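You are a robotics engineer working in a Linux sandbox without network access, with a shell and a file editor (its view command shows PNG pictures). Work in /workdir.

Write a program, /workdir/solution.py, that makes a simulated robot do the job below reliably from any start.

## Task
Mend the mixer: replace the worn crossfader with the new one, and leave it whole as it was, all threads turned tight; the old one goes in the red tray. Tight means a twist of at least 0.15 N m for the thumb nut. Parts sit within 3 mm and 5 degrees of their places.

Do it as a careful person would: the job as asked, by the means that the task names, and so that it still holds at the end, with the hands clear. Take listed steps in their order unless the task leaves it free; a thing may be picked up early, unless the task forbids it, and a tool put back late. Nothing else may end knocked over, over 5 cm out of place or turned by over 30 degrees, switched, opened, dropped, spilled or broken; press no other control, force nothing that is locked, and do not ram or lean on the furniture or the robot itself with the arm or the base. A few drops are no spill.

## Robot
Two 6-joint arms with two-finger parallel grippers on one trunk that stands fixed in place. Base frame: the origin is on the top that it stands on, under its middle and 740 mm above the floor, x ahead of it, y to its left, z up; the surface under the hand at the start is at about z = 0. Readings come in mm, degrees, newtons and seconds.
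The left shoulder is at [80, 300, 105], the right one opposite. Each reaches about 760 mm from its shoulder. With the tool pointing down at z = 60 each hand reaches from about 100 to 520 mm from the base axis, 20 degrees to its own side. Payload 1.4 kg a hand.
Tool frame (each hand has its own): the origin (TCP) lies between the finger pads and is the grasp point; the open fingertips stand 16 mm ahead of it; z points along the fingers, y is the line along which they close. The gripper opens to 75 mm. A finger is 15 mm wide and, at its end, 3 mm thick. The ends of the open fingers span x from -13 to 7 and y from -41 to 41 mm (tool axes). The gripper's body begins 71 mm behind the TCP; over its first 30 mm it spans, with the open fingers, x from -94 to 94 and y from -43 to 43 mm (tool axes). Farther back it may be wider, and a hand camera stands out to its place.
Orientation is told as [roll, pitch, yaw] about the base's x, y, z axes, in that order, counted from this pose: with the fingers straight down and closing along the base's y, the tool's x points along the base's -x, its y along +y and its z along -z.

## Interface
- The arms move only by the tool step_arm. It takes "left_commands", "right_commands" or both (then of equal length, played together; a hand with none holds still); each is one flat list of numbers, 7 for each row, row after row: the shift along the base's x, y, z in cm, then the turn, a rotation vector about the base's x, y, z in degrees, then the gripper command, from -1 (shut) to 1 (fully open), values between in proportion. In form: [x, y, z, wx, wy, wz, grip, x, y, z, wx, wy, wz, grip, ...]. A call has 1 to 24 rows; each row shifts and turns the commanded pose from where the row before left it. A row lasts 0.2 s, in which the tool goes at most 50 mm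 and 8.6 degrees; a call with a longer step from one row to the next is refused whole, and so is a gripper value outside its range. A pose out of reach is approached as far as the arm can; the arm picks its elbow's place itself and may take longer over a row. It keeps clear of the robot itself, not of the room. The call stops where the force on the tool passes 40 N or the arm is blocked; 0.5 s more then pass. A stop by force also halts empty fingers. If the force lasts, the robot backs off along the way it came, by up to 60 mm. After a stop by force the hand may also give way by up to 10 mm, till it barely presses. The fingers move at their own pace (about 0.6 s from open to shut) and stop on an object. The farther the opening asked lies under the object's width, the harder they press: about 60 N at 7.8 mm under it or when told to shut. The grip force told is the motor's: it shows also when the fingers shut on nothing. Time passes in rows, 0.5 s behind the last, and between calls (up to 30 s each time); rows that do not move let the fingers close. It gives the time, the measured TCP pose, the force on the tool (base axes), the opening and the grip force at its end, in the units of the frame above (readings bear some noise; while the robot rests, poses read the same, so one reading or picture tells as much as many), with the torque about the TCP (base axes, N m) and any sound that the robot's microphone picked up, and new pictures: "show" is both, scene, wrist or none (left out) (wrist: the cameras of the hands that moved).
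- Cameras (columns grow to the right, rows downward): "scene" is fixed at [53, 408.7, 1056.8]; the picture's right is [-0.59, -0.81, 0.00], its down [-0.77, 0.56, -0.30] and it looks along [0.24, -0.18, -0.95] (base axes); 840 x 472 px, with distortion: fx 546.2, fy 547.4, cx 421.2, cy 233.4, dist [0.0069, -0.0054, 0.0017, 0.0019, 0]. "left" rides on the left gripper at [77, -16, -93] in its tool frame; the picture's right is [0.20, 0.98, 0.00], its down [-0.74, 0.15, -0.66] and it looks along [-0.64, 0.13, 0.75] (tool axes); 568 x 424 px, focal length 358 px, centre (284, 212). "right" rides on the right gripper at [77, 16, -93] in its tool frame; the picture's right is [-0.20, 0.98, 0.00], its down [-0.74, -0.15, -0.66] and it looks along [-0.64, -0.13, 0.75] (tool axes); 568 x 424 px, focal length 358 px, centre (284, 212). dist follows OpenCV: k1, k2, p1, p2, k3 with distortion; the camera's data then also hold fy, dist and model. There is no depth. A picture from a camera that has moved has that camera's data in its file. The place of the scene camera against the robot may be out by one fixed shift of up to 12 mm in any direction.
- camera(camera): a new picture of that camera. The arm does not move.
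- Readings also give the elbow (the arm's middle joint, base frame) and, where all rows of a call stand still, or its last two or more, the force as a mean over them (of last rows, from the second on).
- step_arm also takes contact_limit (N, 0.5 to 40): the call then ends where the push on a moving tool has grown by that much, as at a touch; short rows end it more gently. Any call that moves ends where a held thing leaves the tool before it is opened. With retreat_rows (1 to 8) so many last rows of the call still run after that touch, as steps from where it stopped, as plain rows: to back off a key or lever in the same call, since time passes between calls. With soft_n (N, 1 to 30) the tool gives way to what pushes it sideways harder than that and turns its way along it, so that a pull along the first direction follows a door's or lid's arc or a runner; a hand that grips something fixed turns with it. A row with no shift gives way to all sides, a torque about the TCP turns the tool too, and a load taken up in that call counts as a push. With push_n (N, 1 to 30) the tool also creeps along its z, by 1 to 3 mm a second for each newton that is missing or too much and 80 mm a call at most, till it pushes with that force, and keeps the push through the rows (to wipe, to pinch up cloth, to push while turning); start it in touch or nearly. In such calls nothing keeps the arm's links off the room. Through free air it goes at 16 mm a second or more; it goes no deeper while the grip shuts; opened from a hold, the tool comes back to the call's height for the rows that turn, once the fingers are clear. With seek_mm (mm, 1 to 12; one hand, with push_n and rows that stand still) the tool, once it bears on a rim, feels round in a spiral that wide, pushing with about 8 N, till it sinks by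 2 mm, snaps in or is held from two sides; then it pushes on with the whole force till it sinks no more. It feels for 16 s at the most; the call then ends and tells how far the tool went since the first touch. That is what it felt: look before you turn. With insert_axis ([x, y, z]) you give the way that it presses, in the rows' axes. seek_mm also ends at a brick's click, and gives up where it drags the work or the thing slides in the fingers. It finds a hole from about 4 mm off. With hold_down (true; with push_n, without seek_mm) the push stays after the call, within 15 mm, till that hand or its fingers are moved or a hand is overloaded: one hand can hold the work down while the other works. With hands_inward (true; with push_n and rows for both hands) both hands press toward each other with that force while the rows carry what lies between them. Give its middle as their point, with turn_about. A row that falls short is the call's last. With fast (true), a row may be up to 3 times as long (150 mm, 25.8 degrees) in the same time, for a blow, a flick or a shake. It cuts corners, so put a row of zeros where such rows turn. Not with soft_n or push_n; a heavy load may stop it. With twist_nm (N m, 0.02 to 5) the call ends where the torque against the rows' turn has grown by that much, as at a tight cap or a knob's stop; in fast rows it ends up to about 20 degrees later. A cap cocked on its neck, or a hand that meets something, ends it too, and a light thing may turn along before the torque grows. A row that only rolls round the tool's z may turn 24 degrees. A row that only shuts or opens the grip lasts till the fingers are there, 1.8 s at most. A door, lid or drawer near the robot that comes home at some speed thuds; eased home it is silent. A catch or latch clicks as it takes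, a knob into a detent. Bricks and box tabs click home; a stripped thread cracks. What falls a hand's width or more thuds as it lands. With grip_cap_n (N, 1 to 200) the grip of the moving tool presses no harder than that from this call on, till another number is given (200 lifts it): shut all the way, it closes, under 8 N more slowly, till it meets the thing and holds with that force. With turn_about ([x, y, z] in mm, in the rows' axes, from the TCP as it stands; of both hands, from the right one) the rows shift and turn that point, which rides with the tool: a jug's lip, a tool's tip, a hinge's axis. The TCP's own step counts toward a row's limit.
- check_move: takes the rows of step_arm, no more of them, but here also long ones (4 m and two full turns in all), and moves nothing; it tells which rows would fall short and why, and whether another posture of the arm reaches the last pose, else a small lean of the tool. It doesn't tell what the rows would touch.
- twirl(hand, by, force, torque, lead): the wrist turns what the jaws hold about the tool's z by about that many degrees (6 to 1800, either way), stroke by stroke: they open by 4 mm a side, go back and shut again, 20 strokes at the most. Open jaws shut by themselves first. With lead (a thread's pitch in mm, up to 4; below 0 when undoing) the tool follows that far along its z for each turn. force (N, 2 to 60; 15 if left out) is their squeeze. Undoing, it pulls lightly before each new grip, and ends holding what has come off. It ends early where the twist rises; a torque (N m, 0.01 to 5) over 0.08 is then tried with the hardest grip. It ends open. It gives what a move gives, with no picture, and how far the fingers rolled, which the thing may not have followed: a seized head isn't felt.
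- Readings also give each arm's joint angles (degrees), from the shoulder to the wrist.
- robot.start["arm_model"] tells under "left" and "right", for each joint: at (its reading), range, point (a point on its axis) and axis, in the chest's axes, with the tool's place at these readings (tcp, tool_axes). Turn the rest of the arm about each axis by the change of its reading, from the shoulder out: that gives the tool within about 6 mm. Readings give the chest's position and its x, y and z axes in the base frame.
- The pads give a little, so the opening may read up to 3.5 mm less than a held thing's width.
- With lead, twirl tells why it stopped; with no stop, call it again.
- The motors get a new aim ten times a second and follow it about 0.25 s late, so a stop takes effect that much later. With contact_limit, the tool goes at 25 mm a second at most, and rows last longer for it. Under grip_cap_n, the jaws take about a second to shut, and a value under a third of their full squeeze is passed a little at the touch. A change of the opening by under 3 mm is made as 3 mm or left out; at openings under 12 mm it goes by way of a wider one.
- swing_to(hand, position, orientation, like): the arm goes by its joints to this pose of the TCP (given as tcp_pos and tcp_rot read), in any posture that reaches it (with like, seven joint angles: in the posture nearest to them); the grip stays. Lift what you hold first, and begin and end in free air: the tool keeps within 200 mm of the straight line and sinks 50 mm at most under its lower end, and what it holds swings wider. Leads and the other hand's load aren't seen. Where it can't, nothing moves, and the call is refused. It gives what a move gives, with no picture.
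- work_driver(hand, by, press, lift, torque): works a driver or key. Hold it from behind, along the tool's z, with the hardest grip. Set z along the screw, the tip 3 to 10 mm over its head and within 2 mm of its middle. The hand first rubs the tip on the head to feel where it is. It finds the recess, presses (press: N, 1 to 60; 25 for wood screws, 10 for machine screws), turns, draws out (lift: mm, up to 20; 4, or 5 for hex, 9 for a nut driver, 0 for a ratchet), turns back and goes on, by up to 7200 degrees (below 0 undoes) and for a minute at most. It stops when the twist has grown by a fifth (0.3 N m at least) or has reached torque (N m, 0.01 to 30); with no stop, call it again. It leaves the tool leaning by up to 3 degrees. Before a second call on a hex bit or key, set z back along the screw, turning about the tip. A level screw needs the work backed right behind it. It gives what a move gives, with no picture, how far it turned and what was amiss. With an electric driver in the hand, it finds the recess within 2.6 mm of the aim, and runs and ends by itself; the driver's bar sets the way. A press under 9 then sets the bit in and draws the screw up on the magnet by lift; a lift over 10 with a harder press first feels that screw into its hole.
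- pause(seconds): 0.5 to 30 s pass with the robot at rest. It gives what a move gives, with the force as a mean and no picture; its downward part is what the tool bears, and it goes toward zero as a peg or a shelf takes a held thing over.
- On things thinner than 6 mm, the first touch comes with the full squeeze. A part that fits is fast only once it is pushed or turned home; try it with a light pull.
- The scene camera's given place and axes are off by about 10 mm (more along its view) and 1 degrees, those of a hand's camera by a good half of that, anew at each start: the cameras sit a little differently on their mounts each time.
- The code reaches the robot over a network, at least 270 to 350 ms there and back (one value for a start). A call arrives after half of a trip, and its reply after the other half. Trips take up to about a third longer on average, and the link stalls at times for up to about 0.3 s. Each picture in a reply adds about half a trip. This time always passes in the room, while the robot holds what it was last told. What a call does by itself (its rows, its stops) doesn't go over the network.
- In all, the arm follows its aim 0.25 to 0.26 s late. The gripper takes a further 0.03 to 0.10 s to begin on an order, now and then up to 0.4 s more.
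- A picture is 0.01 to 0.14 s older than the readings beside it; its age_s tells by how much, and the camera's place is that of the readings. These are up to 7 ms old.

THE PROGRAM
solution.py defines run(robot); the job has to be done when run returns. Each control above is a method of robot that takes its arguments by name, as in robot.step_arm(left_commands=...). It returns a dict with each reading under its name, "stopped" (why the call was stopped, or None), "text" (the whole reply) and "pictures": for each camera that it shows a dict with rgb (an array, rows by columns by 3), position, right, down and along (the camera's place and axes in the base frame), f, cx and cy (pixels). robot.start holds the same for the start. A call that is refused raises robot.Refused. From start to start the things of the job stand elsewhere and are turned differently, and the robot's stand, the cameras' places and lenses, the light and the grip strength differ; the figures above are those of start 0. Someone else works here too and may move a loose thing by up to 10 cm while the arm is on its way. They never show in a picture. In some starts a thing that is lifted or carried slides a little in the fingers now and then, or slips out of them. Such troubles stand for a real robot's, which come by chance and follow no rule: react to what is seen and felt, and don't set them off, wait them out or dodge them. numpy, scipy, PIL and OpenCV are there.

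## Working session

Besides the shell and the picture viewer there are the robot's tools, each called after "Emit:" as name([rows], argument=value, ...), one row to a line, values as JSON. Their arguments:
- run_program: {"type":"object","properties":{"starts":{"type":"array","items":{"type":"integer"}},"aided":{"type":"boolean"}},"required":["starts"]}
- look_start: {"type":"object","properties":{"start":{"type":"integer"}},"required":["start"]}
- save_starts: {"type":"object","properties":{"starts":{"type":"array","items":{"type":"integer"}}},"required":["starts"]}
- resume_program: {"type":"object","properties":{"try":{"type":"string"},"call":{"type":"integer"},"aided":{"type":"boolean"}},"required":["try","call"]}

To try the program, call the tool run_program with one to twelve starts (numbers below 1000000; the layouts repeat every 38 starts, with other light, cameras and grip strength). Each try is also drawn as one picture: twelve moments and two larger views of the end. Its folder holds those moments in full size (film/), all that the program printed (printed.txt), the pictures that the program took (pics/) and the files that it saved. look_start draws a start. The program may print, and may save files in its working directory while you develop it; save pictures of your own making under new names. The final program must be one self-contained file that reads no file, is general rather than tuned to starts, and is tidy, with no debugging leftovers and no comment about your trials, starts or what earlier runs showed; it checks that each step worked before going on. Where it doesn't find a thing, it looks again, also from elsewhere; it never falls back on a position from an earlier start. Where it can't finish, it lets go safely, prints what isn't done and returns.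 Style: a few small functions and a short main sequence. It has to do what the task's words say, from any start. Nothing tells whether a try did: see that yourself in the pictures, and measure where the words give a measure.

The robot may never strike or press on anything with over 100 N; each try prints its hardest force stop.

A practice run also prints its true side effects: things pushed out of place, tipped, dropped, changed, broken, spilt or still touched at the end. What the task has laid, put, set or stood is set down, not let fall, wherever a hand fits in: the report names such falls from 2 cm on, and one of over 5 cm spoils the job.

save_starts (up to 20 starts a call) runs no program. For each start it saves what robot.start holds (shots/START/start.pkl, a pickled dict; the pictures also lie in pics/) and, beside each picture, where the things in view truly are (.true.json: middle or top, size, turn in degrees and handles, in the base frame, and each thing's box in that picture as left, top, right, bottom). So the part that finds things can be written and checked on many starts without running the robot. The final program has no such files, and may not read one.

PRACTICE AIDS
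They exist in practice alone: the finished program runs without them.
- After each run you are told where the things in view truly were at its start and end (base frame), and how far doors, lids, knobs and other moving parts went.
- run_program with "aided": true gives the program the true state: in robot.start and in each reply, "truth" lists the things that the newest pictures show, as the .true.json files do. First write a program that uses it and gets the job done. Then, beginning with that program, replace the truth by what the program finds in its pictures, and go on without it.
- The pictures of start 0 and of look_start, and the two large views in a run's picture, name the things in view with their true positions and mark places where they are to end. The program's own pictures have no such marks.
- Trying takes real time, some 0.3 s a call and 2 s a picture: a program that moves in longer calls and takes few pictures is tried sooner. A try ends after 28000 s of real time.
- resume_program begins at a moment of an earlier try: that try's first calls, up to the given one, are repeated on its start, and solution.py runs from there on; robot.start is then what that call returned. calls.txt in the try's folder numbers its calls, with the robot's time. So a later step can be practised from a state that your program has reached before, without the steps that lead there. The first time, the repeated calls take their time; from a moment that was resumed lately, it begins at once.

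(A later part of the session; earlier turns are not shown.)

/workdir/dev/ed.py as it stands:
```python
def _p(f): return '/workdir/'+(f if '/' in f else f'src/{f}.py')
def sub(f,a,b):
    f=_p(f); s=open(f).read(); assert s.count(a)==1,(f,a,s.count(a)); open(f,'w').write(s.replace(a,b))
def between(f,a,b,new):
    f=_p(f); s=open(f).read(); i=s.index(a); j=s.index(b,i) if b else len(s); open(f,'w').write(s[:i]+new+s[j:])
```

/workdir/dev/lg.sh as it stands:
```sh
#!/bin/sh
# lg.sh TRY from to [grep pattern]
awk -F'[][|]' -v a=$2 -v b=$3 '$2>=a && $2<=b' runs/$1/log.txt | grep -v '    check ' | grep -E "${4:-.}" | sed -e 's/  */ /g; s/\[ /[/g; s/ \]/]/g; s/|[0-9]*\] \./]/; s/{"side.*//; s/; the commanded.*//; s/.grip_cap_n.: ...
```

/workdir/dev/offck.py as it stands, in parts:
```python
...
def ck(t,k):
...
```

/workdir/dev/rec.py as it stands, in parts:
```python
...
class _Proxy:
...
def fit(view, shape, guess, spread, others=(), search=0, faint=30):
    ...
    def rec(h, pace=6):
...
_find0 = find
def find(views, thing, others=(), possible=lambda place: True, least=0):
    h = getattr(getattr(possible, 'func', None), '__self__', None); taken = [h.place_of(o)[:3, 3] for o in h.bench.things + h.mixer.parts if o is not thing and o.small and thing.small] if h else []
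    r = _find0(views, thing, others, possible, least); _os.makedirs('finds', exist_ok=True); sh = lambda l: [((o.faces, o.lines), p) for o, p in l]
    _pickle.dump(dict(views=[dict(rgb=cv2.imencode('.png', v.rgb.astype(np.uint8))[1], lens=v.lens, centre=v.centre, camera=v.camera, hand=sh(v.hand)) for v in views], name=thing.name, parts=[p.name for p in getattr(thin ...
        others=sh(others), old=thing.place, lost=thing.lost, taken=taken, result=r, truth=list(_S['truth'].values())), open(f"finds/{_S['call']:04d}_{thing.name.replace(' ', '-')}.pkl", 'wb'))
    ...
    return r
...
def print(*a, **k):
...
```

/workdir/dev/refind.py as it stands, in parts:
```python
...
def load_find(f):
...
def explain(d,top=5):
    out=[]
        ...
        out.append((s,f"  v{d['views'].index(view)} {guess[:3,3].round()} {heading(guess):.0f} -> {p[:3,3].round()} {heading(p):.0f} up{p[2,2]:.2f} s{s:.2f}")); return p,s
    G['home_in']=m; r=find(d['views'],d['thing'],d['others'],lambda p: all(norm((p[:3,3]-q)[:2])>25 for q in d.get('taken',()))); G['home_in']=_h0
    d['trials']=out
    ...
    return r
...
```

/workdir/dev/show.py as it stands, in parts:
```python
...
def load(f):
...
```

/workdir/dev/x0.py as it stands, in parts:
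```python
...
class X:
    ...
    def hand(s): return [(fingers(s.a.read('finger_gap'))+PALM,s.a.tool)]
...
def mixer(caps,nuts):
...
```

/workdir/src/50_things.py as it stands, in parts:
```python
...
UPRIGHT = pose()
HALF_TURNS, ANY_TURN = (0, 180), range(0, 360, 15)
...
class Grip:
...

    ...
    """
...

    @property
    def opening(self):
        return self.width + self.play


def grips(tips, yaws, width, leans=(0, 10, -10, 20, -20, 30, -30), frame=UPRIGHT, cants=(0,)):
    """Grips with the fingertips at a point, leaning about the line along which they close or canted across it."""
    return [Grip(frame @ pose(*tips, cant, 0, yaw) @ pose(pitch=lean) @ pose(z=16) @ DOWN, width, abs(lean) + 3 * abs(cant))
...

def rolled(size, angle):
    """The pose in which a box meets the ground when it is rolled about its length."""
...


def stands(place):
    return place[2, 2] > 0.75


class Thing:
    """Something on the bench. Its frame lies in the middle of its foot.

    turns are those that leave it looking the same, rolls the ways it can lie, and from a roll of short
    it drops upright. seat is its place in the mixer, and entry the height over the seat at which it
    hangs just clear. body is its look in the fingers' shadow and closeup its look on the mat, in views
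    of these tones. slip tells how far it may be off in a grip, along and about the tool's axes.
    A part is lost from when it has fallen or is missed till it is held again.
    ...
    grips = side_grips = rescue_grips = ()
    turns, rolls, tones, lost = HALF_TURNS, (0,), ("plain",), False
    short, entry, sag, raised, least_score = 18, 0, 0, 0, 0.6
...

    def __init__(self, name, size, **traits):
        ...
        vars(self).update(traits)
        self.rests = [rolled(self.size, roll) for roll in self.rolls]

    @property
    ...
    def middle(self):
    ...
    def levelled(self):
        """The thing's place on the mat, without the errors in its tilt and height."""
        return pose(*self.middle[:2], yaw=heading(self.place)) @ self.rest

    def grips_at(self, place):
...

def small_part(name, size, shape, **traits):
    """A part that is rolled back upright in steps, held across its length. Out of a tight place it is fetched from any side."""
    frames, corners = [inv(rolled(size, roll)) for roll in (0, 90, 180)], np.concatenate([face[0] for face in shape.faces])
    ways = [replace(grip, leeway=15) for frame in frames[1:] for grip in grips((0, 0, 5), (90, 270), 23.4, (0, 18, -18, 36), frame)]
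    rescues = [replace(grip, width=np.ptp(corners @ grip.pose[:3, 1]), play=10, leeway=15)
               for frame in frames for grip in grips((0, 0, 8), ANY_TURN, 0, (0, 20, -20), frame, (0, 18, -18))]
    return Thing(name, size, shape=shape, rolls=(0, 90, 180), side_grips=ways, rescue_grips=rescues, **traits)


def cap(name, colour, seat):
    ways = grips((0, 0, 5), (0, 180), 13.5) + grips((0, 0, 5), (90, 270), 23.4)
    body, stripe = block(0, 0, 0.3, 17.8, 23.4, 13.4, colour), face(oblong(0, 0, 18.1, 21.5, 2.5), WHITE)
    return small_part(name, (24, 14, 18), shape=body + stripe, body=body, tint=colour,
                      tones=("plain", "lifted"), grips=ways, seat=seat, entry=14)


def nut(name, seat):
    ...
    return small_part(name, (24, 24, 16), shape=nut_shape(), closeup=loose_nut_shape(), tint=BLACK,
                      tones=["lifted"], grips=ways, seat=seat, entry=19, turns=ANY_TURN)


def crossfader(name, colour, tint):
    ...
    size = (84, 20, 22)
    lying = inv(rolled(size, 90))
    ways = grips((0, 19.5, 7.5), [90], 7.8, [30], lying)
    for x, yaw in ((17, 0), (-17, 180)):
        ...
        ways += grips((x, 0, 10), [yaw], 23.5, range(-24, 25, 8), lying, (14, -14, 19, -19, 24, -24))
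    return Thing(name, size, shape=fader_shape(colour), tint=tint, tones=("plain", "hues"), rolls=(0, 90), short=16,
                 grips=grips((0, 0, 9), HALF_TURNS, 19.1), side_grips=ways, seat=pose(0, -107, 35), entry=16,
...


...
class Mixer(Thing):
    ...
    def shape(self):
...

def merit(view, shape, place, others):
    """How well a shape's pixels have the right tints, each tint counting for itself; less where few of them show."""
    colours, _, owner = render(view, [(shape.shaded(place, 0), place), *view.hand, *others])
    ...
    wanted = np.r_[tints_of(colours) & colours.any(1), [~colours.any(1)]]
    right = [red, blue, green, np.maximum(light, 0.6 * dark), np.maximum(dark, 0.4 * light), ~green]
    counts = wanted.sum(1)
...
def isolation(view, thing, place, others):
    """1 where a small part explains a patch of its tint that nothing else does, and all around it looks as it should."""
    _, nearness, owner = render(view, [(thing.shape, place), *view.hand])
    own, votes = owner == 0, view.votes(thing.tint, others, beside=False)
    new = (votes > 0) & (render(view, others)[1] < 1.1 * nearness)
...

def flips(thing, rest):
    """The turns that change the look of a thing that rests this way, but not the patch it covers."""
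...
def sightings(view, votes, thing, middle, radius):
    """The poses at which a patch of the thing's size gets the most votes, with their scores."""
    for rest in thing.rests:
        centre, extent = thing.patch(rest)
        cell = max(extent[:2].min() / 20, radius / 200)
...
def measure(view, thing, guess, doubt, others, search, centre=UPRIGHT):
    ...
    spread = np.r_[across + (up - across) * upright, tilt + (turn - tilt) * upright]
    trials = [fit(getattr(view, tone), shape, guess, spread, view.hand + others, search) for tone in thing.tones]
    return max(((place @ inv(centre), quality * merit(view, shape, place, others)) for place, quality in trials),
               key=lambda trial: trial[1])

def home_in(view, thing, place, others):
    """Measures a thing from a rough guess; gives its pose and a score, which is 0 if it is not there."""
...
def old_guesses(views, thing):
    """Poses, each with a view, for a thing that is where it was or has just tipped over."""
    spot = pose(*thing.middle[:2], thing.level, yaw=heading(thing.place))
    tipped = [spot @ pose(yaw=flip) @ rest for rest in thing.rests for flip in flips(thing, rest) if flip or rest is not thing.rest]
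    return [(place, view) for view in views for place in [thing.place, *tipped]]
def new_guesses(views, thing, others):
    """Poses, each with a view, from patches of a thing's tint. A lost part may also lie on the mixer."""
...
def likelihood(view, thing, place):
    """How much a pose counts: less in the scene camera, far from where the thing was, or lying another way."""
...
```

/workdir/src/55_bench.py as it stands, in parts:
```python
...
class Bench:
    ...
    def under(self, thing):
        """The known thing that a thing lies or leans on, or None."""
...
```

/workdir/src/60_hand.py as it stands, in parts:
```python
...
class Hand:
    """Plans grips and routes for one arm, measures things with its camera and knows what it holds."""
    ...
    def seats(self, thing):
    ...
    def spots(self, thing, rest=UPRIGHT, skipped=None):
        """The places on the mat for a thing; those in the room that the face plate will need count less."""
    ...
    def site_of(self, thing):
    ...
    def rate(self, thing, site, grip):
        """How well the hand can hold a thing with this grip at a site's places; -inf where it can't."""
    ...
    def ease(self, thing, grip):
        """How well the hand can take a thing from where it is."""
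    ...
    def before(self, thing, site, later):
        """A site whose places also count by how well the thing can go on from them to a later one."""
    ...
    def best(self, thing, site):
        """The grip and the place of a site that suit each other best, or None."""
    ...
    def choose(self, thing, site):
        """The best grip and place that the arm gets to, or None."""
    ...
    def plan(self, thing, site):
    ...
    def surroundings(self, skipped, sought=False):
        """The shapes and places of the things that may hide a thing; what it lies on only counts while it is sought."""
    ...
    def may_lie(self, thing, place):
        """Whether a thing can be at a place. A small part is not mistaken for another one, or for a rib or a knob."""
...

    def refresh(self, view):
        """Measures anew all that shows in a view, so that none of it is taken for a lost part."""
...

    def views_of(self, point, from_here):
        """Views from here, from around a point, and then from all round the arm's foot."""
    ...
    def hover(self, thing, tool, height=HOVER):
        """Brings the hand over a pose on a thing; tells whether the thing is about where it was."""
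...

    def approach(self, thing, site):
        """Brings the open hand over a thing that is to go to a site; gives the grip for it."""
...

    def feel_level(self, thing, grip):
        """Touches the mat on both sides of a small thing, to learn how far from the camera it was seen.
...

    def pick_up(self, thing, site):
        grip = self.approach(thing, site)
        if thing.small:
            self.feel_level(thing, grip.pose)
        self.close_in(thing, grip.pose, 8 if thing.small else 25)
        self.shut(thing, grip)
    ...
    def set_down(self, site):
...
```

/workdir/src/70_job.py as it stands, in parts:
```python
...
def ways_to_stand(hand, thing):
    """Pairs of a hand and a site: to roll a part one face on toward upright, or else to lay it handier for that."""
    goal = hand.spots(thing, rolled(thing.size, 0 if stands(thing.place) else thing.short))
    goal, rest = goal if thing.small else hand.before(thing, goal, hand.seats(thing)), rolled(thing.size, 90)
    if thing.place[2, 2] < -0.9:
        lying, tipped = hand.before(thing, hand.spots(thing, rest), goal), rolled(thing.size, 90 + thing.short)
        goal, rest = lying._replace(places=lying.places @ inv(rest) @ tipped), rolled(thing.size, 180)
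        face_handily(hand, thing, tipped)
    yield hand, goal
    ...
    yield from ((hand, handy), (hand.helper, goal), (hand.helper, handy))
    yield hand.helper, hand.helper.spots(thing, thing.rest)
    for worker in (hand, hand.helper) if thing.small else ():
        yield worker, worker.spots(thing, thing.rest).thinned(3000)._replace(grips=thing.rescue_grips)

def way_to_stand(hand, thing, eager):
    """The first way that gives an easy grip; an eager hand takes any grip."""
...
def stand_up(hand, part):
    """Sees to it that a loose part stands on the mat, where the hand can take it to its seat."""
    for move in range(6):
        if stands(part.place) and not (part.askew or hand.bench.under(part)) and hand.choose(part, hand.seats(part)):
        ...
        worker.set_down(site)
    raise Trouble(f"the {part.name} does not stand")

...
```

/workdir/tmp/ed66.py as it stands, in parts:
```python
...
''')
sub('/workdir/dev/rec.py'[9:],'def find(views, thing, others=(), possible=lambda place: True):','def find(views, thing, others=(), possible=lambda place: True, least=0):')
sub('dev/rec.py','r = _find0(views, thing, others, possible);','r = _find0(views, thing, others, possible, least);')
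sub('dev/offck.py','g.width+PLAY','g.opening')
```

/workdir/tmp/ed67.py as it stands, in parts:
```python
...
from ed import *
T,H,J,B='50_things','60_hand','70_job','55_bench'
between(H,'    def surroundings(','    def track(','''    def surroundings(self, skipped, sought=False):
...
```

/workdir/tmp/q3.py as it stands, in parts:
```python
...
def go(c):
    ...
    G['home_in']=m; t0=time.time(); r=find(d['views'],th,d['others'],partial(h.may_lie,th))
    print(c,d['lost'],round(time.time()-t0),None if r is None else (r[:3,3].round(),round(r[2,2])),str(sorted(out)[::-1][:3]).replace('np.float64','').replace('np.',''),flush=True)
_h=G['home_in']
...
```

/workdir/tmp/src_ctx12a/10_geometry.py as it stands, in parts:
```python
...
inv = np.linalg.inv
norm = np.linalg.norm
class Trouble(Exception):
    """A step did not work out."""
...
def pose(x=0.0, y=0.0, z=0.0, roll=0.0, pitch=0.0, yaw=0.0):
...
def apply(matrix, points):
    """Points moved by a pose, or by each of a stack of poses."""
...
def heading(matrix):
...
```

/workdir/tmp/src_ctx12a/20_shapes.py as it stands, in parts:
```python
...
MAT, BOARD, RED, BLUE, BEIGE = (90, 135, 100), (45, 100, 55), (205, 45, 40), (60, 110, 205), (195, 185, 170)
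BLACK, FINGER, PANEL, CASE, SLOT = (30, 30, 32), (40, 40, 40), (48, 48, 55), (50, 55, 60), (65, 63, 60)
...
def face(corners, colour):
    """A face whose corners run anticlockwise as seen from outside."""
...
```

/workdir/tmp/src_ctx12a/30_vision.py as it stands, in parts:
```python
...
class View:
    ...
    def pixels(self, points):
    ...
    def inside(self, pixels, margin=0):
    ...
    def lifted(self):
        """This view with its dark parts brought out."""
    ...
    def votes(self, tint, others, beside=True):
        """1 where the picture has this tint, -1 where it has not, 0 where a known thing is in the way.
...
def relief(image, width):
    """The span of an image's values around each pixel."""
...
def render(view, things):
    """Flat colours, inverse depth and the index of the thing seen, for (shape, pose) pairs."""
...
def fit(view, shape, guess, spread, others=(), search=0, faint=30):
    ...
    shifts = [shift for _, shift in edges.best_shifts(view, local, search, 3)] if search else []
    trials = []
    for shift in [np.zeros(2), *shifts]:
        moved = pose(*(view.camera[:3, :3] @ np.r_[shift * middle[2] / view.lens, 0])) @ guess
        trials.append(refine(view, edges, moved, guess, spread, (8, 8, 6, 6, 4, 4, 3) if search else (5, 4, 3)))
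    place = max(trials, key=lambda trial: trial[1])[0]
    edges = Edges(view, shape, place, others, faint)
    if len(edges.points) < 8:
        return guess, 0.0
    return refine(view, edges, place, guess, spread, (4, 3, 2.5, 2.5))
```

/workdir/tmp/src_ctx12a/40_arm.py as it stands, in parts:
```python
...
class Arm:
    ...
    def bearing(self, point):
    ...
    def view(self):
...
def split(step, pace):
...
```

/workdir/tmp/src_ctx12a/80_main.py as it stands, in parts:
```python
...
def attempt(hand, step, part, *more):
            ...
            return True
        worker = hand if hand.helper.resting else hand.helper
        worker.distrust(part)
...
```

View /workdir/tmp/o.png

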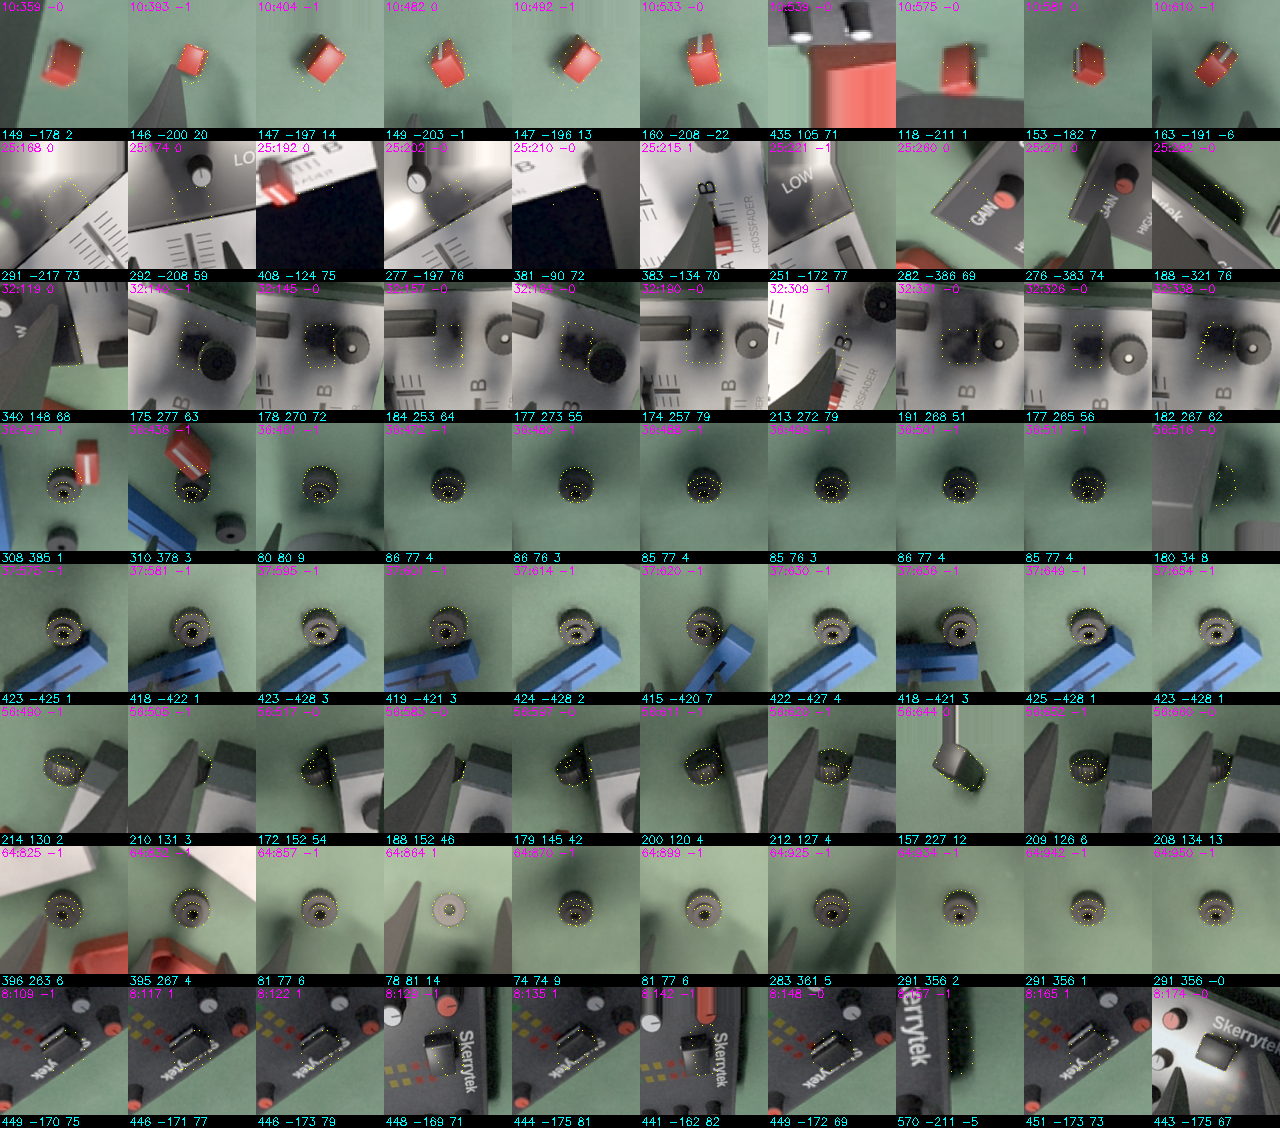

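```bash
cd /workdir && W=118 sh dev/lg.sh 042_start36 440 500 'PRINT|find|plan|track' | sed 's/array//; s/np.float64//' | head -24; echo; W=118 sh dev/lg.sh 042_start64 860 945 'PRINT|find|plan|track|level' | sed 's/array//; s/np.float64//' | head -44
```

```text
[444|1252] track right nut True q=0.38 moved [0.2 -1.2 -0. 0. -0. -0.1] miss [4.8 -3.3 -15.7]
[445|1255] track right nut True q=0.36 moved [-0.2 -0.6 -0. -0. -0. 0.] miss [5.5 -2.4 -3.3]
[446|1258] track right nut True q=0.35 moved [-0. 0.6 -0. -0. -0. 0.] miss [5.4 0.1 -4.3]
[449|1262] plan right nut w23.4 lean18 to [80. 80. 16.] roll 33->68
[461|1285] find right nut 1 (([79.5, 79.6, 16.9]), -60, (-1.0))
[465|1285] plan right nut w23.4 lean36 to [162. 127.3 16.4] roll -60->55
[469|1307] find right nut 1 None
[472|1320] find right nut 1 (([85.6, 76.8, 12.4]), -75, (-1.0))
[474|1320] plan right nut w23.4 lean36 to [162. 127.3 16.4] roll -59->55
[477|1332] find right nut 1 None
[480|1344] find right nut 1 (([85.5, 76.1, 11.2]), 168, (-1.0))
[482|1344] plan right nut w23.4 lean36 to [162. 127.3 16.4] roll -62->55
[485|1357] find right nut 1 None
[488|1370] find right nut 1 (([85.5, 77.1, 12.]), -72, (-1.0))
[490|1370] plan right nut w23.4 lean36 to [162. 127.3 16.4] roll -62->55
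[493|1382] find right nut 1 None
[496|1394] find right nut 1 (([85.2, 76.2, 11.3]), -72, (-1.0))
[496|1394] PRINT Trouble: the right nut is never where it was.

[861|2179] plan left nut w23.4 lean36 to [33.4 123.8 16.4] roll 105->-88
[864|2201] find left nut 1 (([78.2, 80.7, 6.3]), 45, (1.0))
[864|2201] PRINT Trouble: there is no way to move the left nut.
[870|2219] find left nut 1 (([74.1, 73.5, 16.6]), 6, (-1.0))
[896|2253] plan left nut w23.4 lean0 to [280. 360. 16.] roll -53->-38
[899|2265] find left nut 1 (([80.6, 76.6, 14.]), -115, (-1.0))
[906|2276] feel_level left nut level 3.1
[907|2279] track left nut True q=0.47 moved [1.2 1.6 -0. -0. 0. -0.1] miss [1.8 2.8 -15.9]
[908|2283] track left nut True q=0.44 moved [0.7 0.4 0. 0. 0. -0.] miss [0.7 1.3 -4.5]
[909|2286] track left nut True q=0.43 moved [0.1 0.1 0. -0. 0. -0.] miss [-0. 0.7 -5.]
[912|2290] plan left nut w23.4 lean0 to [280. 360. 16.] roll -51->-38
[925|2314] find left nut 1 (([283. , 361.2, 13.]), -30, (-1.0))
[929|2314] plan left nut w23.4 lean36 to [236.2 373.4 16.4] roll -32->-46
[931|2329] find left nut 1 None
[934|2338] find left nut 1 (([291. , 356.2, 10.2]), -15, (-1.0))
[936|2338] plan left nut w23.4 lean36 to [236.2 373.4 16.4] roll -34->-46
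[939|2348] find left nut 1 None
[942|2358] find left nut 1 (([291.4, 355.7, 9.]), -15, (-1.0))
[944|2358] plan left nut w23.4 lean36 to [236.2 373.4 16.4] roll -34->-46
```

```bash
cd /workdir && python3 dev/refind.py 042_start64:931 042_start36:469 042_start64:864 | cut -c1-110
```

```text
/workdir/runs/042_start64/finds/0931_left-nut.pkl old (array([283.02, 361.25,  13.01]), -15)
14 trials
  v0 [283. 361.  13.] -15 -> [284. 359.  14.] -15 up-1.00 s0.00
  v0 [283. 361.  -3.] -15 -> [284. 359.  -2.] -15 up1.00 s0.00
  v0 [281. 354.   9.] -15 -> [281. 348.   8.] -13 up-0.00 s0.00
  v0 [285. 369.   9.] 165 -> [287. 371.  10.] 163 up0.00 s0.00
  v0 [312. 445.  -3.] 150 -> [310. 433.  -3.] 150 up1.00 s0.00
/workdir/runs/042_start36/finds/0469_right-nut.pkl old (array([79.53, 79.56, 16.88]), -75)
16 trials
  v0 [ 81. 248.  13.] 42 -> [ 81. 259.  16.] 45 up0.00 s0.38
  v0 [ 88. 260.  13.] 132 -> [ 91. 264.  15.] 131 up-0.00 s0.34
  v0 [ 61. 249.  13.] -36 -> [ 70. 260.  15.] -38 up-0.00 s0.33
  v0 [ 70. 262.  13.] 144 -> [ 85. 272.  12.] 143 up-0.00 s0.31
  v0 [80. 80. 17.] -75 -> [76. 84. 29.] -75 up-1.00 s0.00
/workdir/runs/042_start64/finds/0864_left-nut.pkl old (array([80.84, 76.94, 14.37]), 45)
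20 trials
  v0 [ 30. 100.  10.] -132 -> [ 26. 102.  10.] -128 up0.00 s0.31
  v0 [81. 77. -2.] 45 -> [78. 81.  6.] 45 up1.00 s0.31
  v0 [29. 88. 10.] -30 -> [22. 96.  9.] -31 up-0.00 s0.30
  v0 [81. 77. 14.] 45 -> [78. 81. 19.] 45 up-1.00 s0.00
  v0 [87. 71. 10.] 45 -> [86. 71. 10.] 42 up0.00 s0.00
```

View /workdir/tmp/o.png

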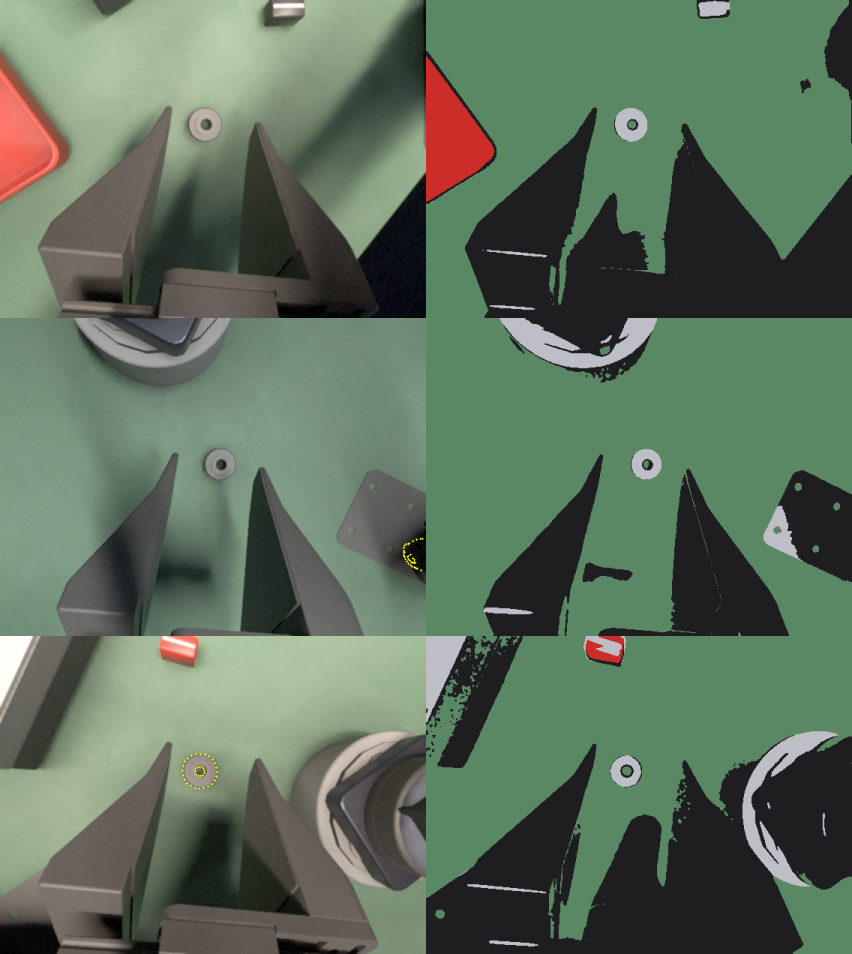

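```bash
cd /workdir && W=150 sh dev/lg.sh 042_start37 576 596 'PRINT|plan|track|level|gap [0-9]\.' | cut -c1-130 | head -12; cat > tmp/t3.py <<'E'
import sys; sys.path.insert(0,'/workdir/dev')
from offck import *
from refind import load_find
Hand.rest=lambda s:None
def state(t,step,call):
    h,helper,tray,fader=ck(t,step); f=glob.glob(f"/workdir/runs/{t}/finds/{call:04d}*")[-1]; d=load_find(f); th=next(p for p in h.mixer.caps+h.mixer.nuts if p.name==d['name'])
    if th in h.mixer.parts: h.mixer.parts.remove(th); h.bench.things.append(th)
    th.place,th.lost=d['result'],True
    for o,(s,p) in zip([o for o in h.bench.things if o is not th],d['others']): o.place=p
    return h,th
if __name__=='__main__':
  for a in sys.argv[1:]:
    t,s,c=a.split(':'); h,th=state('042_start'+t,int(s),int(c)); print(a,th.name,'M',apply(inv(h.mixer.place),th.middle).round(),'r',round(h.arm.bearing(th.middle)[1]),'up',th.place[2,2].round(1),'host',getattr(h.bench.under(th),'name',None))
    for gs in (th.grips_at(th.place),th.rescue_grips):
        r=np.array([h.rate(th,h.site_of(th),g)[0] for g in gs]); e=np.array([h.ease(th,g) for g in gs]); print('   ',len(gs),np.isfinite(r).sum(),np.isfinite(e).sum(),e.max().round())
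E
ls runs/042_start8/finds | grep red-cap | head -4; python3 tmp/t3.py 8:1:109 8:1:128 8:3:235 56:4:490 56:4:611
```

```text
[579|2031] plan right nut w23.0 lean0 to [200. -380. 16.] roll -20->-89
[585|2083] feel_level right nut level 16.9
[586|2086] track right nut True q=0.37 moved [-1.8 0.2 -0. -0. -0. 0.1] miss [-3.9 0.7 -18.4]
[587|2089] track right nut True q=0.30 moved [2.4 -0.4 0. 0. -0. -0.] miss [3.1 0.3 -7.1]
[588|2092] track right nut True q=0.35 moved [3.1 3.1 0. 0. 0. -0.] miss [2.1 1.8 -9.]
[589] r 1 d [0. 0. 0.] [0. 0. 0.] -> [407.9 -418.9 41.9] [-0.2 -0.1 3.] gap 0.0 F [0.5 0.2 0.6] Tz 0.0 {cap200} 
[589|2094] PRINT Trouble: the fingers missed the right nut.
[590] r 1 d [-0.2 0. 0.] [0. 0.1 0.] -> [407.9 -418.9 41.9] [-0.2 -0.1 3.] gap 0.0 F [-0.2 -0.6 0.4] Tz -0.04 
0235_red-cap.pkl
0240_red-cap.pkl
0245_red-cap.pkl
0250_red-cap.pkl
8:1:109 left cap M [-15. 124.  70.] r 410 up -1.0 host mixer
    16 1 1 17.0
    648 58 48 39.0Traceback (most recent call last):
  File "/workdir/tmp/t3.py", line 13, in <module>
    t,s,c=a.split(':'); h,th=state('042_start'+t,int(s),int(c)); print(a,th.name,'M',apply(inv(h.mixer.place),th.middle).round(),'r',round(h.arm.bearing(th.middle)[1]),'up',th.place[2,2].round(1),'host',getattr(h.bench.under(th),'name',None))
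                             ~~~~~^^^^^^^^^^^^^^^^^^^^^^^^^^^^^
  File "/workdir/tmp/t3.py", line 6, in state
    h,helper,tray,fader=ck(t,step); f=glob.glob(f"/workdir/runs/{t}/finds/{call:04d}*")[-1]; d=load_find(f); th=next(p for p in h.mixer.caps+h.mixer.nuts if p.name==d['name'])
                                      ~~~~~~~~~~~~~~~~~~~~~~~~~~~~~~~~~~~~~~~~~~~~~~~~~^^^^
IndexError: list index out of range
```

```bash
cd /workdir && cat >> tmp/t3.py <<'E'
    print('    ways',[(w.arm.side[0],len(s.places),w.best(th,s) is not None) for w,s in ways_to_stand(h,th)])
E
python3 tmp/t3.py 8:1:109 8:3:235 56:4:490 56:4:611; W=150 sh dev/lg.sh 042_start8 109 117 'check|PRINT|plan' | head -5;  W=150 sh dev/lg.sh 042_start8 235 240 'check|PRINT|plan' | head -5
```

```text
8:1:109 left cap M [-15. 124.  70.] r 410 up -1.0 host mixer
    16 1 1 17.0
    648 58 48 39.0
    ways [('r', 641, False), ('r', 691, True), ('l', 641, False), ('l', 691, False), ('l', 12234, False), ('r', 3000, True), ('l', 3000, False)]
8:3:235 red cap M [ -19. -158.    8.] r 223 up 1.0 host None
    28 0 0 -inf
    648 0 0 -inf
    ways [('r', 11824, False), ('r', 0, False), ('l', 11824, False), ('l', 0, False), ('l', 12294, False), ('r', 3000, False), ('l', 3000, False)]
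56:4:490 left nut M [ 125. -115.    0.] r 230 up -1.0 host None
    16 0 0 -inf
    648 10 5 20.0
    ways [('l', 786, True), ('l', 766, True), ('r', 786, False), ('r', 766, False), ('r', 14324, False), ('l', 3000, True), ('r', 3000, False)]
56:4:611 left nut M [ 123. -110.   -2.] r 228 up -1.0 host None
    16 0 0 -inf
    648 9 5 19.0
    ways [('l', 745, True), ('l', 749, True), ('r', 745, False), ('r', 749, False), ('r', 13984, False), ('l', 3000, True), ('r', 3000, False)]
[113|322] plan left cap w23.4 lean18 to [320. -0. 18.] roll -38->96
[117|362] PRINT Trouble: there is no way to move the left cap.
[235|756] PRINT Trouble: there is no way to move the red cap.
[240|784] PRINT Trouble: there is no way to move the red cap.
```

```bash
cd /workdir && cat > tmp/ed68.py <<'E'
import sys,re; sys.path.insert(0,'/workdir/dev')
from ed import *
T,H,J,B,M='50_things','60_hand','70_job','55_bench','80_main'
between(T,'def rolled(','def stands(','''def rolled(size, angle, endwise=False):
    """The pose in which a box meets the ground when it is rolled about its length, or else tipped toward its end."""
    turn = pose(pitch=angle) if endwise else pose(roll=-angle)
    return pose(z=np.abs(turn[2, :3]) @ size / 2) @ turn @ pose(z=-size[2] / 2)


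def on_end(place):
    return abs(place[2, 0]) > 0.75


''')
sub(T,'''    turns are those that leave it looking the same, rolls the ways it can lie, and from a roll of short
''','''    turns are those that leave it looking the same, rests the ways it can lie, and from a roll of short
''')
sub(T,'turns, rolls, tones, lost = HALF_TURNS, (0,), ("plain",), False','turns, rests, tones, lost = HALF_TURNS, [UPRIGHT], ("plain",), False')
sub(T,'''        self.rests = [rolled(self.size, roll) for roll in self.rolls]
''','')
sub(T,'''    @property
    def askew(self):''','''    @property
    def likely_rests(self):
        """Only a fall puts a part on its end."""
        return [rest for rest in self.rests if not on_end(rest) or self.lost or rest is self.rest]

    @property
    def askew(self):''')
sub(T,'yaw=heading(self.place)) @ self.rest','yaw=heading(self.place @ inv(self.rest))) @ self.rest')
between(T,'def small_part(','def cap(','''def small_part(name, size, shape, **traits):
    """A part that is rolled back upright in steps. Out of a tight place it is fetched from any side."""
    rests = [rolled(size, roll) for roll in (0, 90, 180)] + [rolled(size, 90, endwise=True)] * (size[0] > size[1])
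    ways, rescues, corners = [], [], np.concatenate([face[0] for face in shape.faces])
    for rest in rests[1:]:
        ways += grips((0, 0, 5), HALF_TURNS if on_end(rest) else (90, 270), 0, (0, 18, -18, 36), inv(rest))
    for rest in rests:
        rescues += grips((0, 0, 8), ANY_TURN, 0, (0, 20, -20), inv(rest), (0, 18, -18))
    ways, rescues = ([replace(grip, width=np.ptp(corners @ grip.pose[:3, 1]), play=play, leeway=15) for grip in group]
                     for group, play in ((ways, 18), (rescues, 10)))
    return Thing(name, size, shape=shape, rests=rests, side_grips=ways, rescue_grips=rescues, **traits)


''')
sub(T,'tones=["lifted"]','tones=("lifted", "hues")')
sub(T,'tones=("plain", "lifted")','tones=("plain", "lifted", "hues")')
sub(T,'''    lying = inv(rolled(size, 90))
''','''    rests = [UPRIGHT, rolled(size, 90)]
    lying = inv(rests[1])
''')
sub(T,'rolls=(0, 90), short=16','rests=rests, short=16')
sub(T,'''def merit(view, shape, place, others):
    """How well a shape's pixels have the right tints, each tint counting for itself; less where few of them show."""''','''def merit(view, shape, place, others, shine):
    """How well a shape's pixels have the right tints, each tint counting for itself; less where few of them show.

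    shine tells how much it counts where a black face looks light.
    """''')
sub(T,'np.maximum(dark, 0.4 * light)','np.maximum(dark, shine * light)')
sub(T,'''    return max(((place @ inv(centre), quality * merit(view, shape, place, others)) for place, quality in trials),''','''    shine = 0.75 if thing.small else 0.4
    return max(((place @ inv(centre), quality * merit(view, shape, place, others, shine)) for place, quality in trials),''')
between(T,'    own, votes = owner == 0','def flips(','''    own, votes, no_mat = owner == 0, view.votes(thing.tint, others, beside=False), view.votes(MAT, others) < 0
    _, _, green, light, _ = view.tints
    new = ((votes > 0) | (light & no_mat & (thing.tint is BLACK))) & (render(view, others)[1] < 1.1 * nearness)
    ring = (relief(own.astype(np.uint8), 15) > relief(own.astype(np.uint8), 5)) & ~own & (votes != 0)
    alike = (norm(view.lifted.rgb - np.median(view.lifted.rgb[own], 0), axis=-1) < 30) & ~green
    return min(new[own].mean() / 0.6, 1) * max(1 - 2.5 * ((alike | no_mat)[ring].sum() + 10) / (ring.sum() + 10), 0)


''')
sub(T,'''    for rest in thing.rests:
        centre, extent''','''    for rest in thing.likely_rests:
        centre, extent''')
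sub(T,'''    spot = pose(*thing.middle[:2], thing.level, yaw=heading(thing.place))
    tipped = [spot @ pose(yaw=flip) @ rest for rest in thing.rests for''','''    spot = pose(z=thing.level) @ thing.levelled @ inv(thing.rest)
    tipped = [spot @ pose(yaw=flip) @ rest for rest in thing.likely_rests for''')
between(H,'    def approach(','    def feel_level(','''    def reaches_for(self, thing, site):
        """Brings the open hand over a thing that is to go to a site; tells whether the thing lies as it was thought to."""
        self.grip = self.plan(thing, site)[0]
        self.arm.opening = self.grip.opening
        return self.hover(thing, self.grip.pose) and (not thing.lost or self.ease(thing, self.grip) > -np.inf)

    def approach(self, thing, site):
        if not any(self.reaches_for(thing, site) for _ in range(4)):
            raise Trouble(f"the {thing.name} is never where it was")
        return self.grip

''')
sub(H,'''    def pick_up(self, thing, site):
        grip = self.approach(thing, site)
        if''','''    def pick_up(self, thing, site):
        self.take(thing, self.approach(thing, site))

    def take(self, thing, grip):
        if''')
sub(J,'''    goal = hand.spots(thing, rolled(thing.size, 0 if stands(thing.place) else thing.short))
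    goal, rest = goal if thing.small else hand.before(thing, goal, hand.seats(thing)), rolled(thing.size, 90)
''','''    goal, rest = hand.spots(thing, rolled(thing.size, 0 if stands(thing.place) else thing.short, on_end(thing.place))), thing.rest
    goal = goal if thing.small else hand.before(thing, goal, hand.seats(thing))
''')
sub(J,'''        lying, tipped = hand.before(thing, hand.spots(thing, rest), goal), rolled(thing.size, 90 + thing.short)
        goal, rest = lying._replace(places=lying.places @ inv(rest) @ tipped), rolled(thing.size, 180)
''','''        side, tipped = rolled(thing.size, 90), rolled(thing.size, 90 + thing.short)
        lying = hand.before(thing, hand.spots(thing, side), goal)
        goal = lying._replace(places=lying.places @ inv(side) @ tipped)
''')
sub(J,'''    yield hand.helper, hand.helper.spots(thing, thing.rest)
''','''    yield hand.helper, hand.helper.spots(thing, rest)
''')
sub(J,'worker.spots(thing, thing.rest).thinned','worker.spots(thing, rest).thinned')
between(J,'    for move in range(6):','    raise Trouble(f"the {part.name} does not stand")','''    moved = False
    for _ in range(10):
        if stands(part.place) and not (part.askew or hand.bench.under(part)) and hand.choose(part, hand.seats(part)):
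            return hand.helper.rest()
        worker, site = way_to_stand(hand, part, eager=moved)
        worker.helper.rest()
        if worker.reaches_for(part, site):
            worker.take(part, worker.grip)
            worker.set_down(site)
            moved = True
''')
sub(M,'worker = hand if hand.helper.resting else hand.helper','worker = max(hand, hand.helper, key=lambda one: one.arm.reply["time"])')
E
python3 tmp/ed68.py && grep -n 'rolls' src/* ; cat > tmp/s6.py <<'E'
import sys; sys.path.insert(0,'/workdir/dev')
from refind import *
from multiprocessing import Pool
cv2.setNumThreads(1)
def go(f):
    d=pickle.load(open(f,'rb'))
    if not d['lost'] or d['result'] is None or not ('cap' in f or 'nut' in f): return
    d=load_find(f); v=d['views'][0]; th=d['thing']; th.place=d['result']; best=(0,th.place)
    for g,_ in old_guesses([v],th):
        p,s=home_in(v,th,g,d['others'])
        if s>best[0]: best=max(best,(s*isolation(v,th,p,d['others']),p),key=lambda x:x[0])
    s,p=best; th.place=p; c=th.middle; u=v.pixels(c); h=int(358*35/norm(c-v.camera[:3,3])); im=np.clip(255*(v.rgb/255)**.6,0,255).astype(np.uint8)
    im=cv2.resize(cv2.getRectSubPix(im,(2*h,2*h),tuple(u.tolist())),(66,66),interpolation=cv2.INTER_AREA); im=np.vstack([im,np.zeros((12,66,3),np.uint8)]); cv2.putText(im,f"{s:.2f} {'E' if on_end(p) else round(p[2,2])}",(1,76),0,.36,(255,255,0),1)
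    return s,im,c[2]>40
R=[r for r in Pool(2).map(go,sorted(glob.glob('/workdir/runs/042_*/finds/*')),4) if r]; print(len(R)); rows=[]; n=20
for top in (False,True):
    ims=[r[1] for r in sorted(R,key=lambda r:-r[0]) if r[2]==top and r[0]<.42]; print(top,len(ims),sum(r[2]==top for r in R)); ims+=[ims[0]*0]*(-len(ims)%n); rows+=[np.hstack(ims[i:i+n]) for i in range(0,len(ims),n)]
cv2.imwrite('/workdir/tmp/o.png',np.vstack(rows)[...,::-1])
E
time python3 tmp/s6.py
```

```text
229
False 32 142
True 47 87
real	3m26.769s
user	6m44.755s
sys	0m3.225s
```

View /workdir/tmp/o.png

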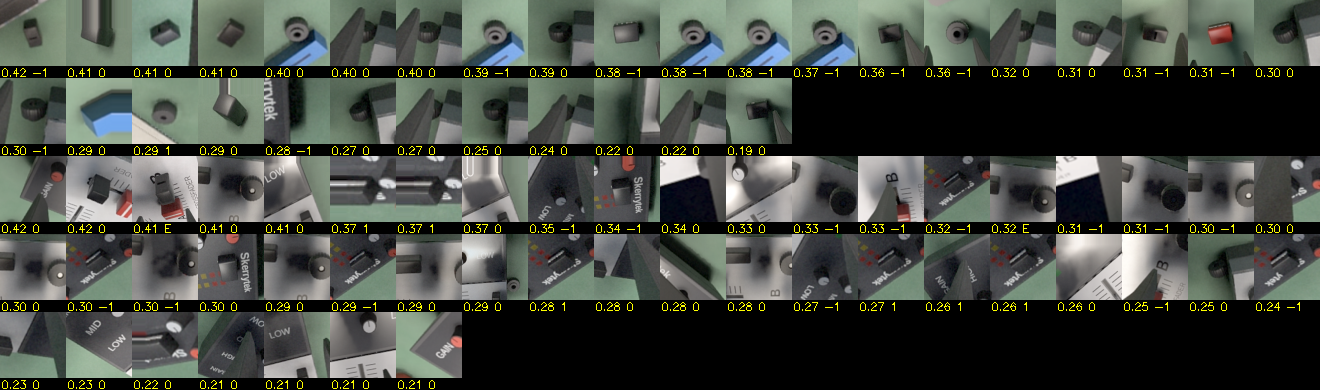

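```bash
cd /workdir && cat > tmp/ed69.py <<'E'
import sys,re; sys.path.insert(0,'/workdir/dev')
from ed import *
T,H,J,B,M='50_things','60_hand','70_job','55_bench','80_main'
between(T,'def find(',None,'''def find(views, thing, others=(), needed=lambda place: 0):
    """The pose at which a thing is most surely seen in these views, with the score needed there; or None."""
    others, best = list(others), (0, None)
    for guesses in ([] if thing.place is None else old_guesses(views, thing), new_guesses(views, thing, others)):
        for guess, view in guesses:
            place, score = home_in(view, thing, guess, others)
            if score > best[0] and thing.lost and thing.small:
                score *= isolation(view, thing, place, others)
            if score > best[0] and score > needed(place):
                best = max(best, (score * likelihood(view, thing, place), place), key=lambda trial: trial[0])
        if best[0] > (0.42 if thing.small else 0.55):
            break
    return best[1]
''')
between(H,'    def refresh(','    def views_of(','''    def proof_needed(self, thing, place):
        """The score that a sighting needs. A lost part has to show clearly at first, most of all on the glossy mixer."""
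        if not self.may_lie(thing, place):
            return np.inf
        if not (thing.lost and thing.small) or norm(apply(place, thing.points).mean(0) - thing.middle) < 15:
            return 0.2
        looks, scores = ((12, 24), (0.45, 0.27)) if place[2, 3] > 40 else ((0, 5), (0.36, 0.22))
        return np.interp(self.vain_looks, looks, scores)

    def refresh(self, view):
        """Measures anew all that shows in a view, so that none of it is taken for a lost part."""
        for thing in self.bench.things:
            if not thing.lost and view.inside(view.pixels(apply(thing.place, thing.points))).any():
                place, score = home_in(view, thing, thing.place, self.surroundings(thing))
                thing.place = place if score else thing.place

    def locate(self, thing, from_here=True):
        """Finds a loose thing again, from here or else from elsewhere."""
        old = thing.place
        for count, view in enumerate(self.views_of(old[:3, 3], from_here)):
            thing.lost |= count > 2 and thing.seat is not None
            if thing.lost and thing.small:
                self.refresh(view)
            place = find([view], thing, self.surroundings(thing, thing.lost), partial(self.proof_needed, thing))
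            if place is not None:
                turns = thing.turns if abs(place[2, 2]) > 0.9 else [0]
                thing.place = min((place @ pose(yaw=turn) for turn in turns), key=lambda new: norm(new[:3, :3] - old[:3, :3]))
                return
            self.vain_looks += 1
        raise Trouble(f"the {thing.name} is not to be seen")

''')
sub('dev/rec.py','possible=lambda place: True, least=0):','possible=lambda place: 0):')
sub('dev/rec.py','possible, least);','possible);')
sub('dev/refind.py',"lambda p: all(norm((p[:3,3]-q)[:2])>25 for q in d.get('taken',()))","lambda p: 0 if all(norm((p[:3,3]-q)[:2])>25 for q in d.get('taken',())) else 9")
E
python3 tmp/ed69.py
(python3 dev/regress.py '041_start9*,041_start86' > tmp/rg1.txt 2>&1 &) ; python3 dev/regress.py '041_start1*,041_start83' > tmp/rg2.txt 2>&1; sleep 20; cut -c1-170 tmp/rg1.txt | grep -v 'start99:05\|start99:06' | tail -25; cut -c1-170 tmp/rg2.txt | tail -20
```

```text
041_start86:0276_right-nut was [117.  71.  39.] -51 up-0.0 now [117.  46.   1.] 66 up-1.0 s0.42 None
041_start86:0290_right-nut was [123.  49.  13.] -158 up-0.0 now [122.  43.   6.] 96 up-1.0 s0.60 None
041_start86:0304_right-nut was None now [118.  44.  21.] 144 up-1.0 s0.47 None
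041_start86:0306_right-nut was [115.  49.   1.] -160 up-0.0 now [115.  47.   5.] -158 up-1.0 s0.44 None
041_start86:0310_right-nut was None now [119.  43.  19.] -160 up-1.0 s0.45 None
041_start86:0312_right-nut was [116.  48.  -0.] -161 up-0.0 now [116.  47.   4.] 168 up-1.0 s0.44 None
041_start86:0316_right-nut was None now [118.  43.  19.] 36 up-1.0 s0.46 None
041_start86:0318_right-nut was [115.  48.   1.] -162 up-0.0 now [116.  45.   3.] -161 up-1.0 s0.45 None
041_start86:0322_right-nut was [116.  49.   1.] -163 up-0.0 now [116.  47.   5.] -162 up-1.0 s0.42 None
041_start86:0328_right-nut was [118.  46.  13.] -161 up-0.0 now [120.  41.  11.] -163 up-1.0 s0.50 None
041_start86:0359_right-nut was None now [267. 364.  15.] -18 up-1.0 s0.58 None
041_start86:0367_right-nut was None now [268. 364.  14.] -18 up-1.0 s0.59 None
041_start86:0375_right-nut was None now [268. 364.  14.] -18 up-1.0 s0.59 None
041_start86:0383_right-nut was None now [268. 364.  14.] -17 up-1.0 s0.61 None
041_start105:1078_red-cap was [268. 265.  11.] -134 up1.0 now [265. 261.  19.] -133 up1.0 s0.63 None
041_start112:0590_left-cap was [201. 274.   4.] 131 up1.0 now None s0.00 None
mixer 16 [0.48 0.54 0.64 0.68] trials 16.0
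crossfader 48 [0.31 0.4  0.6  0.67] trials 6.0
red tray 15 [0.67 0.71 0.75 0.79] trials 6.0
cap 30 [0.45 0.47 0.5  0.56] trials 5.0
red cap 14 [0.63 0.66 0.71 0.77] trials 5.0
nut 25 [0.43 0.45 0.47 0.53] trials 6.0
plate 14 [0.75 0.76 0.78 0.8 ] trials 2.0
436 s
```

```bash
cd /workdir && cat > tmp/ed70.py <<'E'
import sys,re; sys.path.insert(0,'/workdir/dev')
from ed import *
T,H,J,B,M='50_things','60_hand','70_job','55_bench','80_main'
sub(T,'[UPRIGHT], ("plain",), False','[UPRIGHT], dict(plain=1), False')
sub(T,'tones=("lifted", "hues")','tones=dict(lifted=1, hues=0.75)')
sub(T,'tones=("plain", "lifted", "hues")','tones=dict(plain=1, lifted=1, hues=0.7)')
sub(T,'tones=("plain", "hues")','tones=dict(plain=1, hues=1)')
sub(T,'    of these tones. slip','    of these tones, which have weights. slip')
between(T,'    trials = [fit(getattr(view, tone)','def home_in(','''    trials = []
    for tone, weight in thing.tones.items():
        place, quality = fit(getattr(view, tone), shape, guess, spread, view.hand + others, search)
        trials.append((place @ inv(centre), weight * quality * merit(view, shape, place, others, 0.75 if thing.small else 0.4)))
    return max(trials, key=lambda trial: trial[1])


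''')
E
python3 tmp/ed70.py; cut -c1-170 tmp/rg1.txt | tail -8;  python3 dev/refind.py 041_start112:590 041_start105:1078 042_start64:931 042_start36:469 | cut -c1-110 | grep -v ' s0.00'
```

```text
041_start86:0367_right-nut was None now [268. 364.  14.] -18 up-1.0 s0.59 None
041_start86:0375_right-nut was None now [268. 364.  14.] -18 up-1.0 s0.59 None
041_start86:0383_right-nut was None now [268. 364.  14.] -17 up-1.0 s0.61 None
041_start99:0536_left-nut was [804. 477.   9.] 132 up1.0 now None s0.32 None
041_start99:0540_left-nut was [831. 453.  17.] 0 up-0.0 now None s0.39 None
041_start99:0544_left-nut was [829. 464.  15.] -0 up-1.0 now [826. 475.  12.] 0 up1.0 s0.40 None
041_start99:0548_left-nut was [381. 379.  -2.] 48 up-0.0 now [823. 478.  13.] -0 up1.0 s0.38 None
041_start99:0552_left-nut was None now [742. 532.  20.] -66 up0.0 s0.38 None
/workdir/runs/041_start112/finds/0590_left-cap.pkl old (array([262.95, 242.65,  -5.42]), -47)
4 trials
/workdir/runs/041_start105/finds/1078_red-cap.pkl old (array([261.52, 260.  ,   4.28]), -135)
4 trials
  v0 [262. 260.   4.] -135 -> [268. 265.   2.] -134 up1.00 s0.62
  v0 [262. 260.  22.] -135 -> [267. 263.  23.] -133 up-1.00 s0.48
  v0 [255. 266.  11.] -135 -> [256. 268.  19.] -133 up-0.00 s0.37
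  v0 [268. 254.  11.] 45 -> [269. 255.  19.] 48 up0.00 s0.33
/workdir/runs/042_start64/finds/0931_left-nut.pkl old (array([283.02, 361.25,  13.01]), -15)
14 trials
  v0 [283. 361.  13.] -15 -> [283. 360.  17.] -15 up-1.00 s0.36
  v0 [283. 361.  -3.] -15 -> [283. 360.  -4.] -15 up1.00 s0.35
/workdir/runs/042_start36/finds/0469_right-nut.pkl old (array([79.53, 79.56, 16.88]), -75)
16 trials
  v0 [ 81. 248.  13.] 42 -> [ 81. 259.  16.] 45 up0.00 s0.38
  v0 [ 88. 260.  13.] 132 -> [ 91. 264.  15.] 131 up-0.00 s0.34
  v0 [ 61. 249.  13.] -36 -> [ 70. 260.  15.] -38 up-0.00 s0.33
  v0 [80. 80. 17.] -75 -> [76. 86. 15.] -75 up-1.00 s0.33
  v0 [80. 80.  1.] -75 -> [76. 86. -6.] -75 up1.00 s0.32
```

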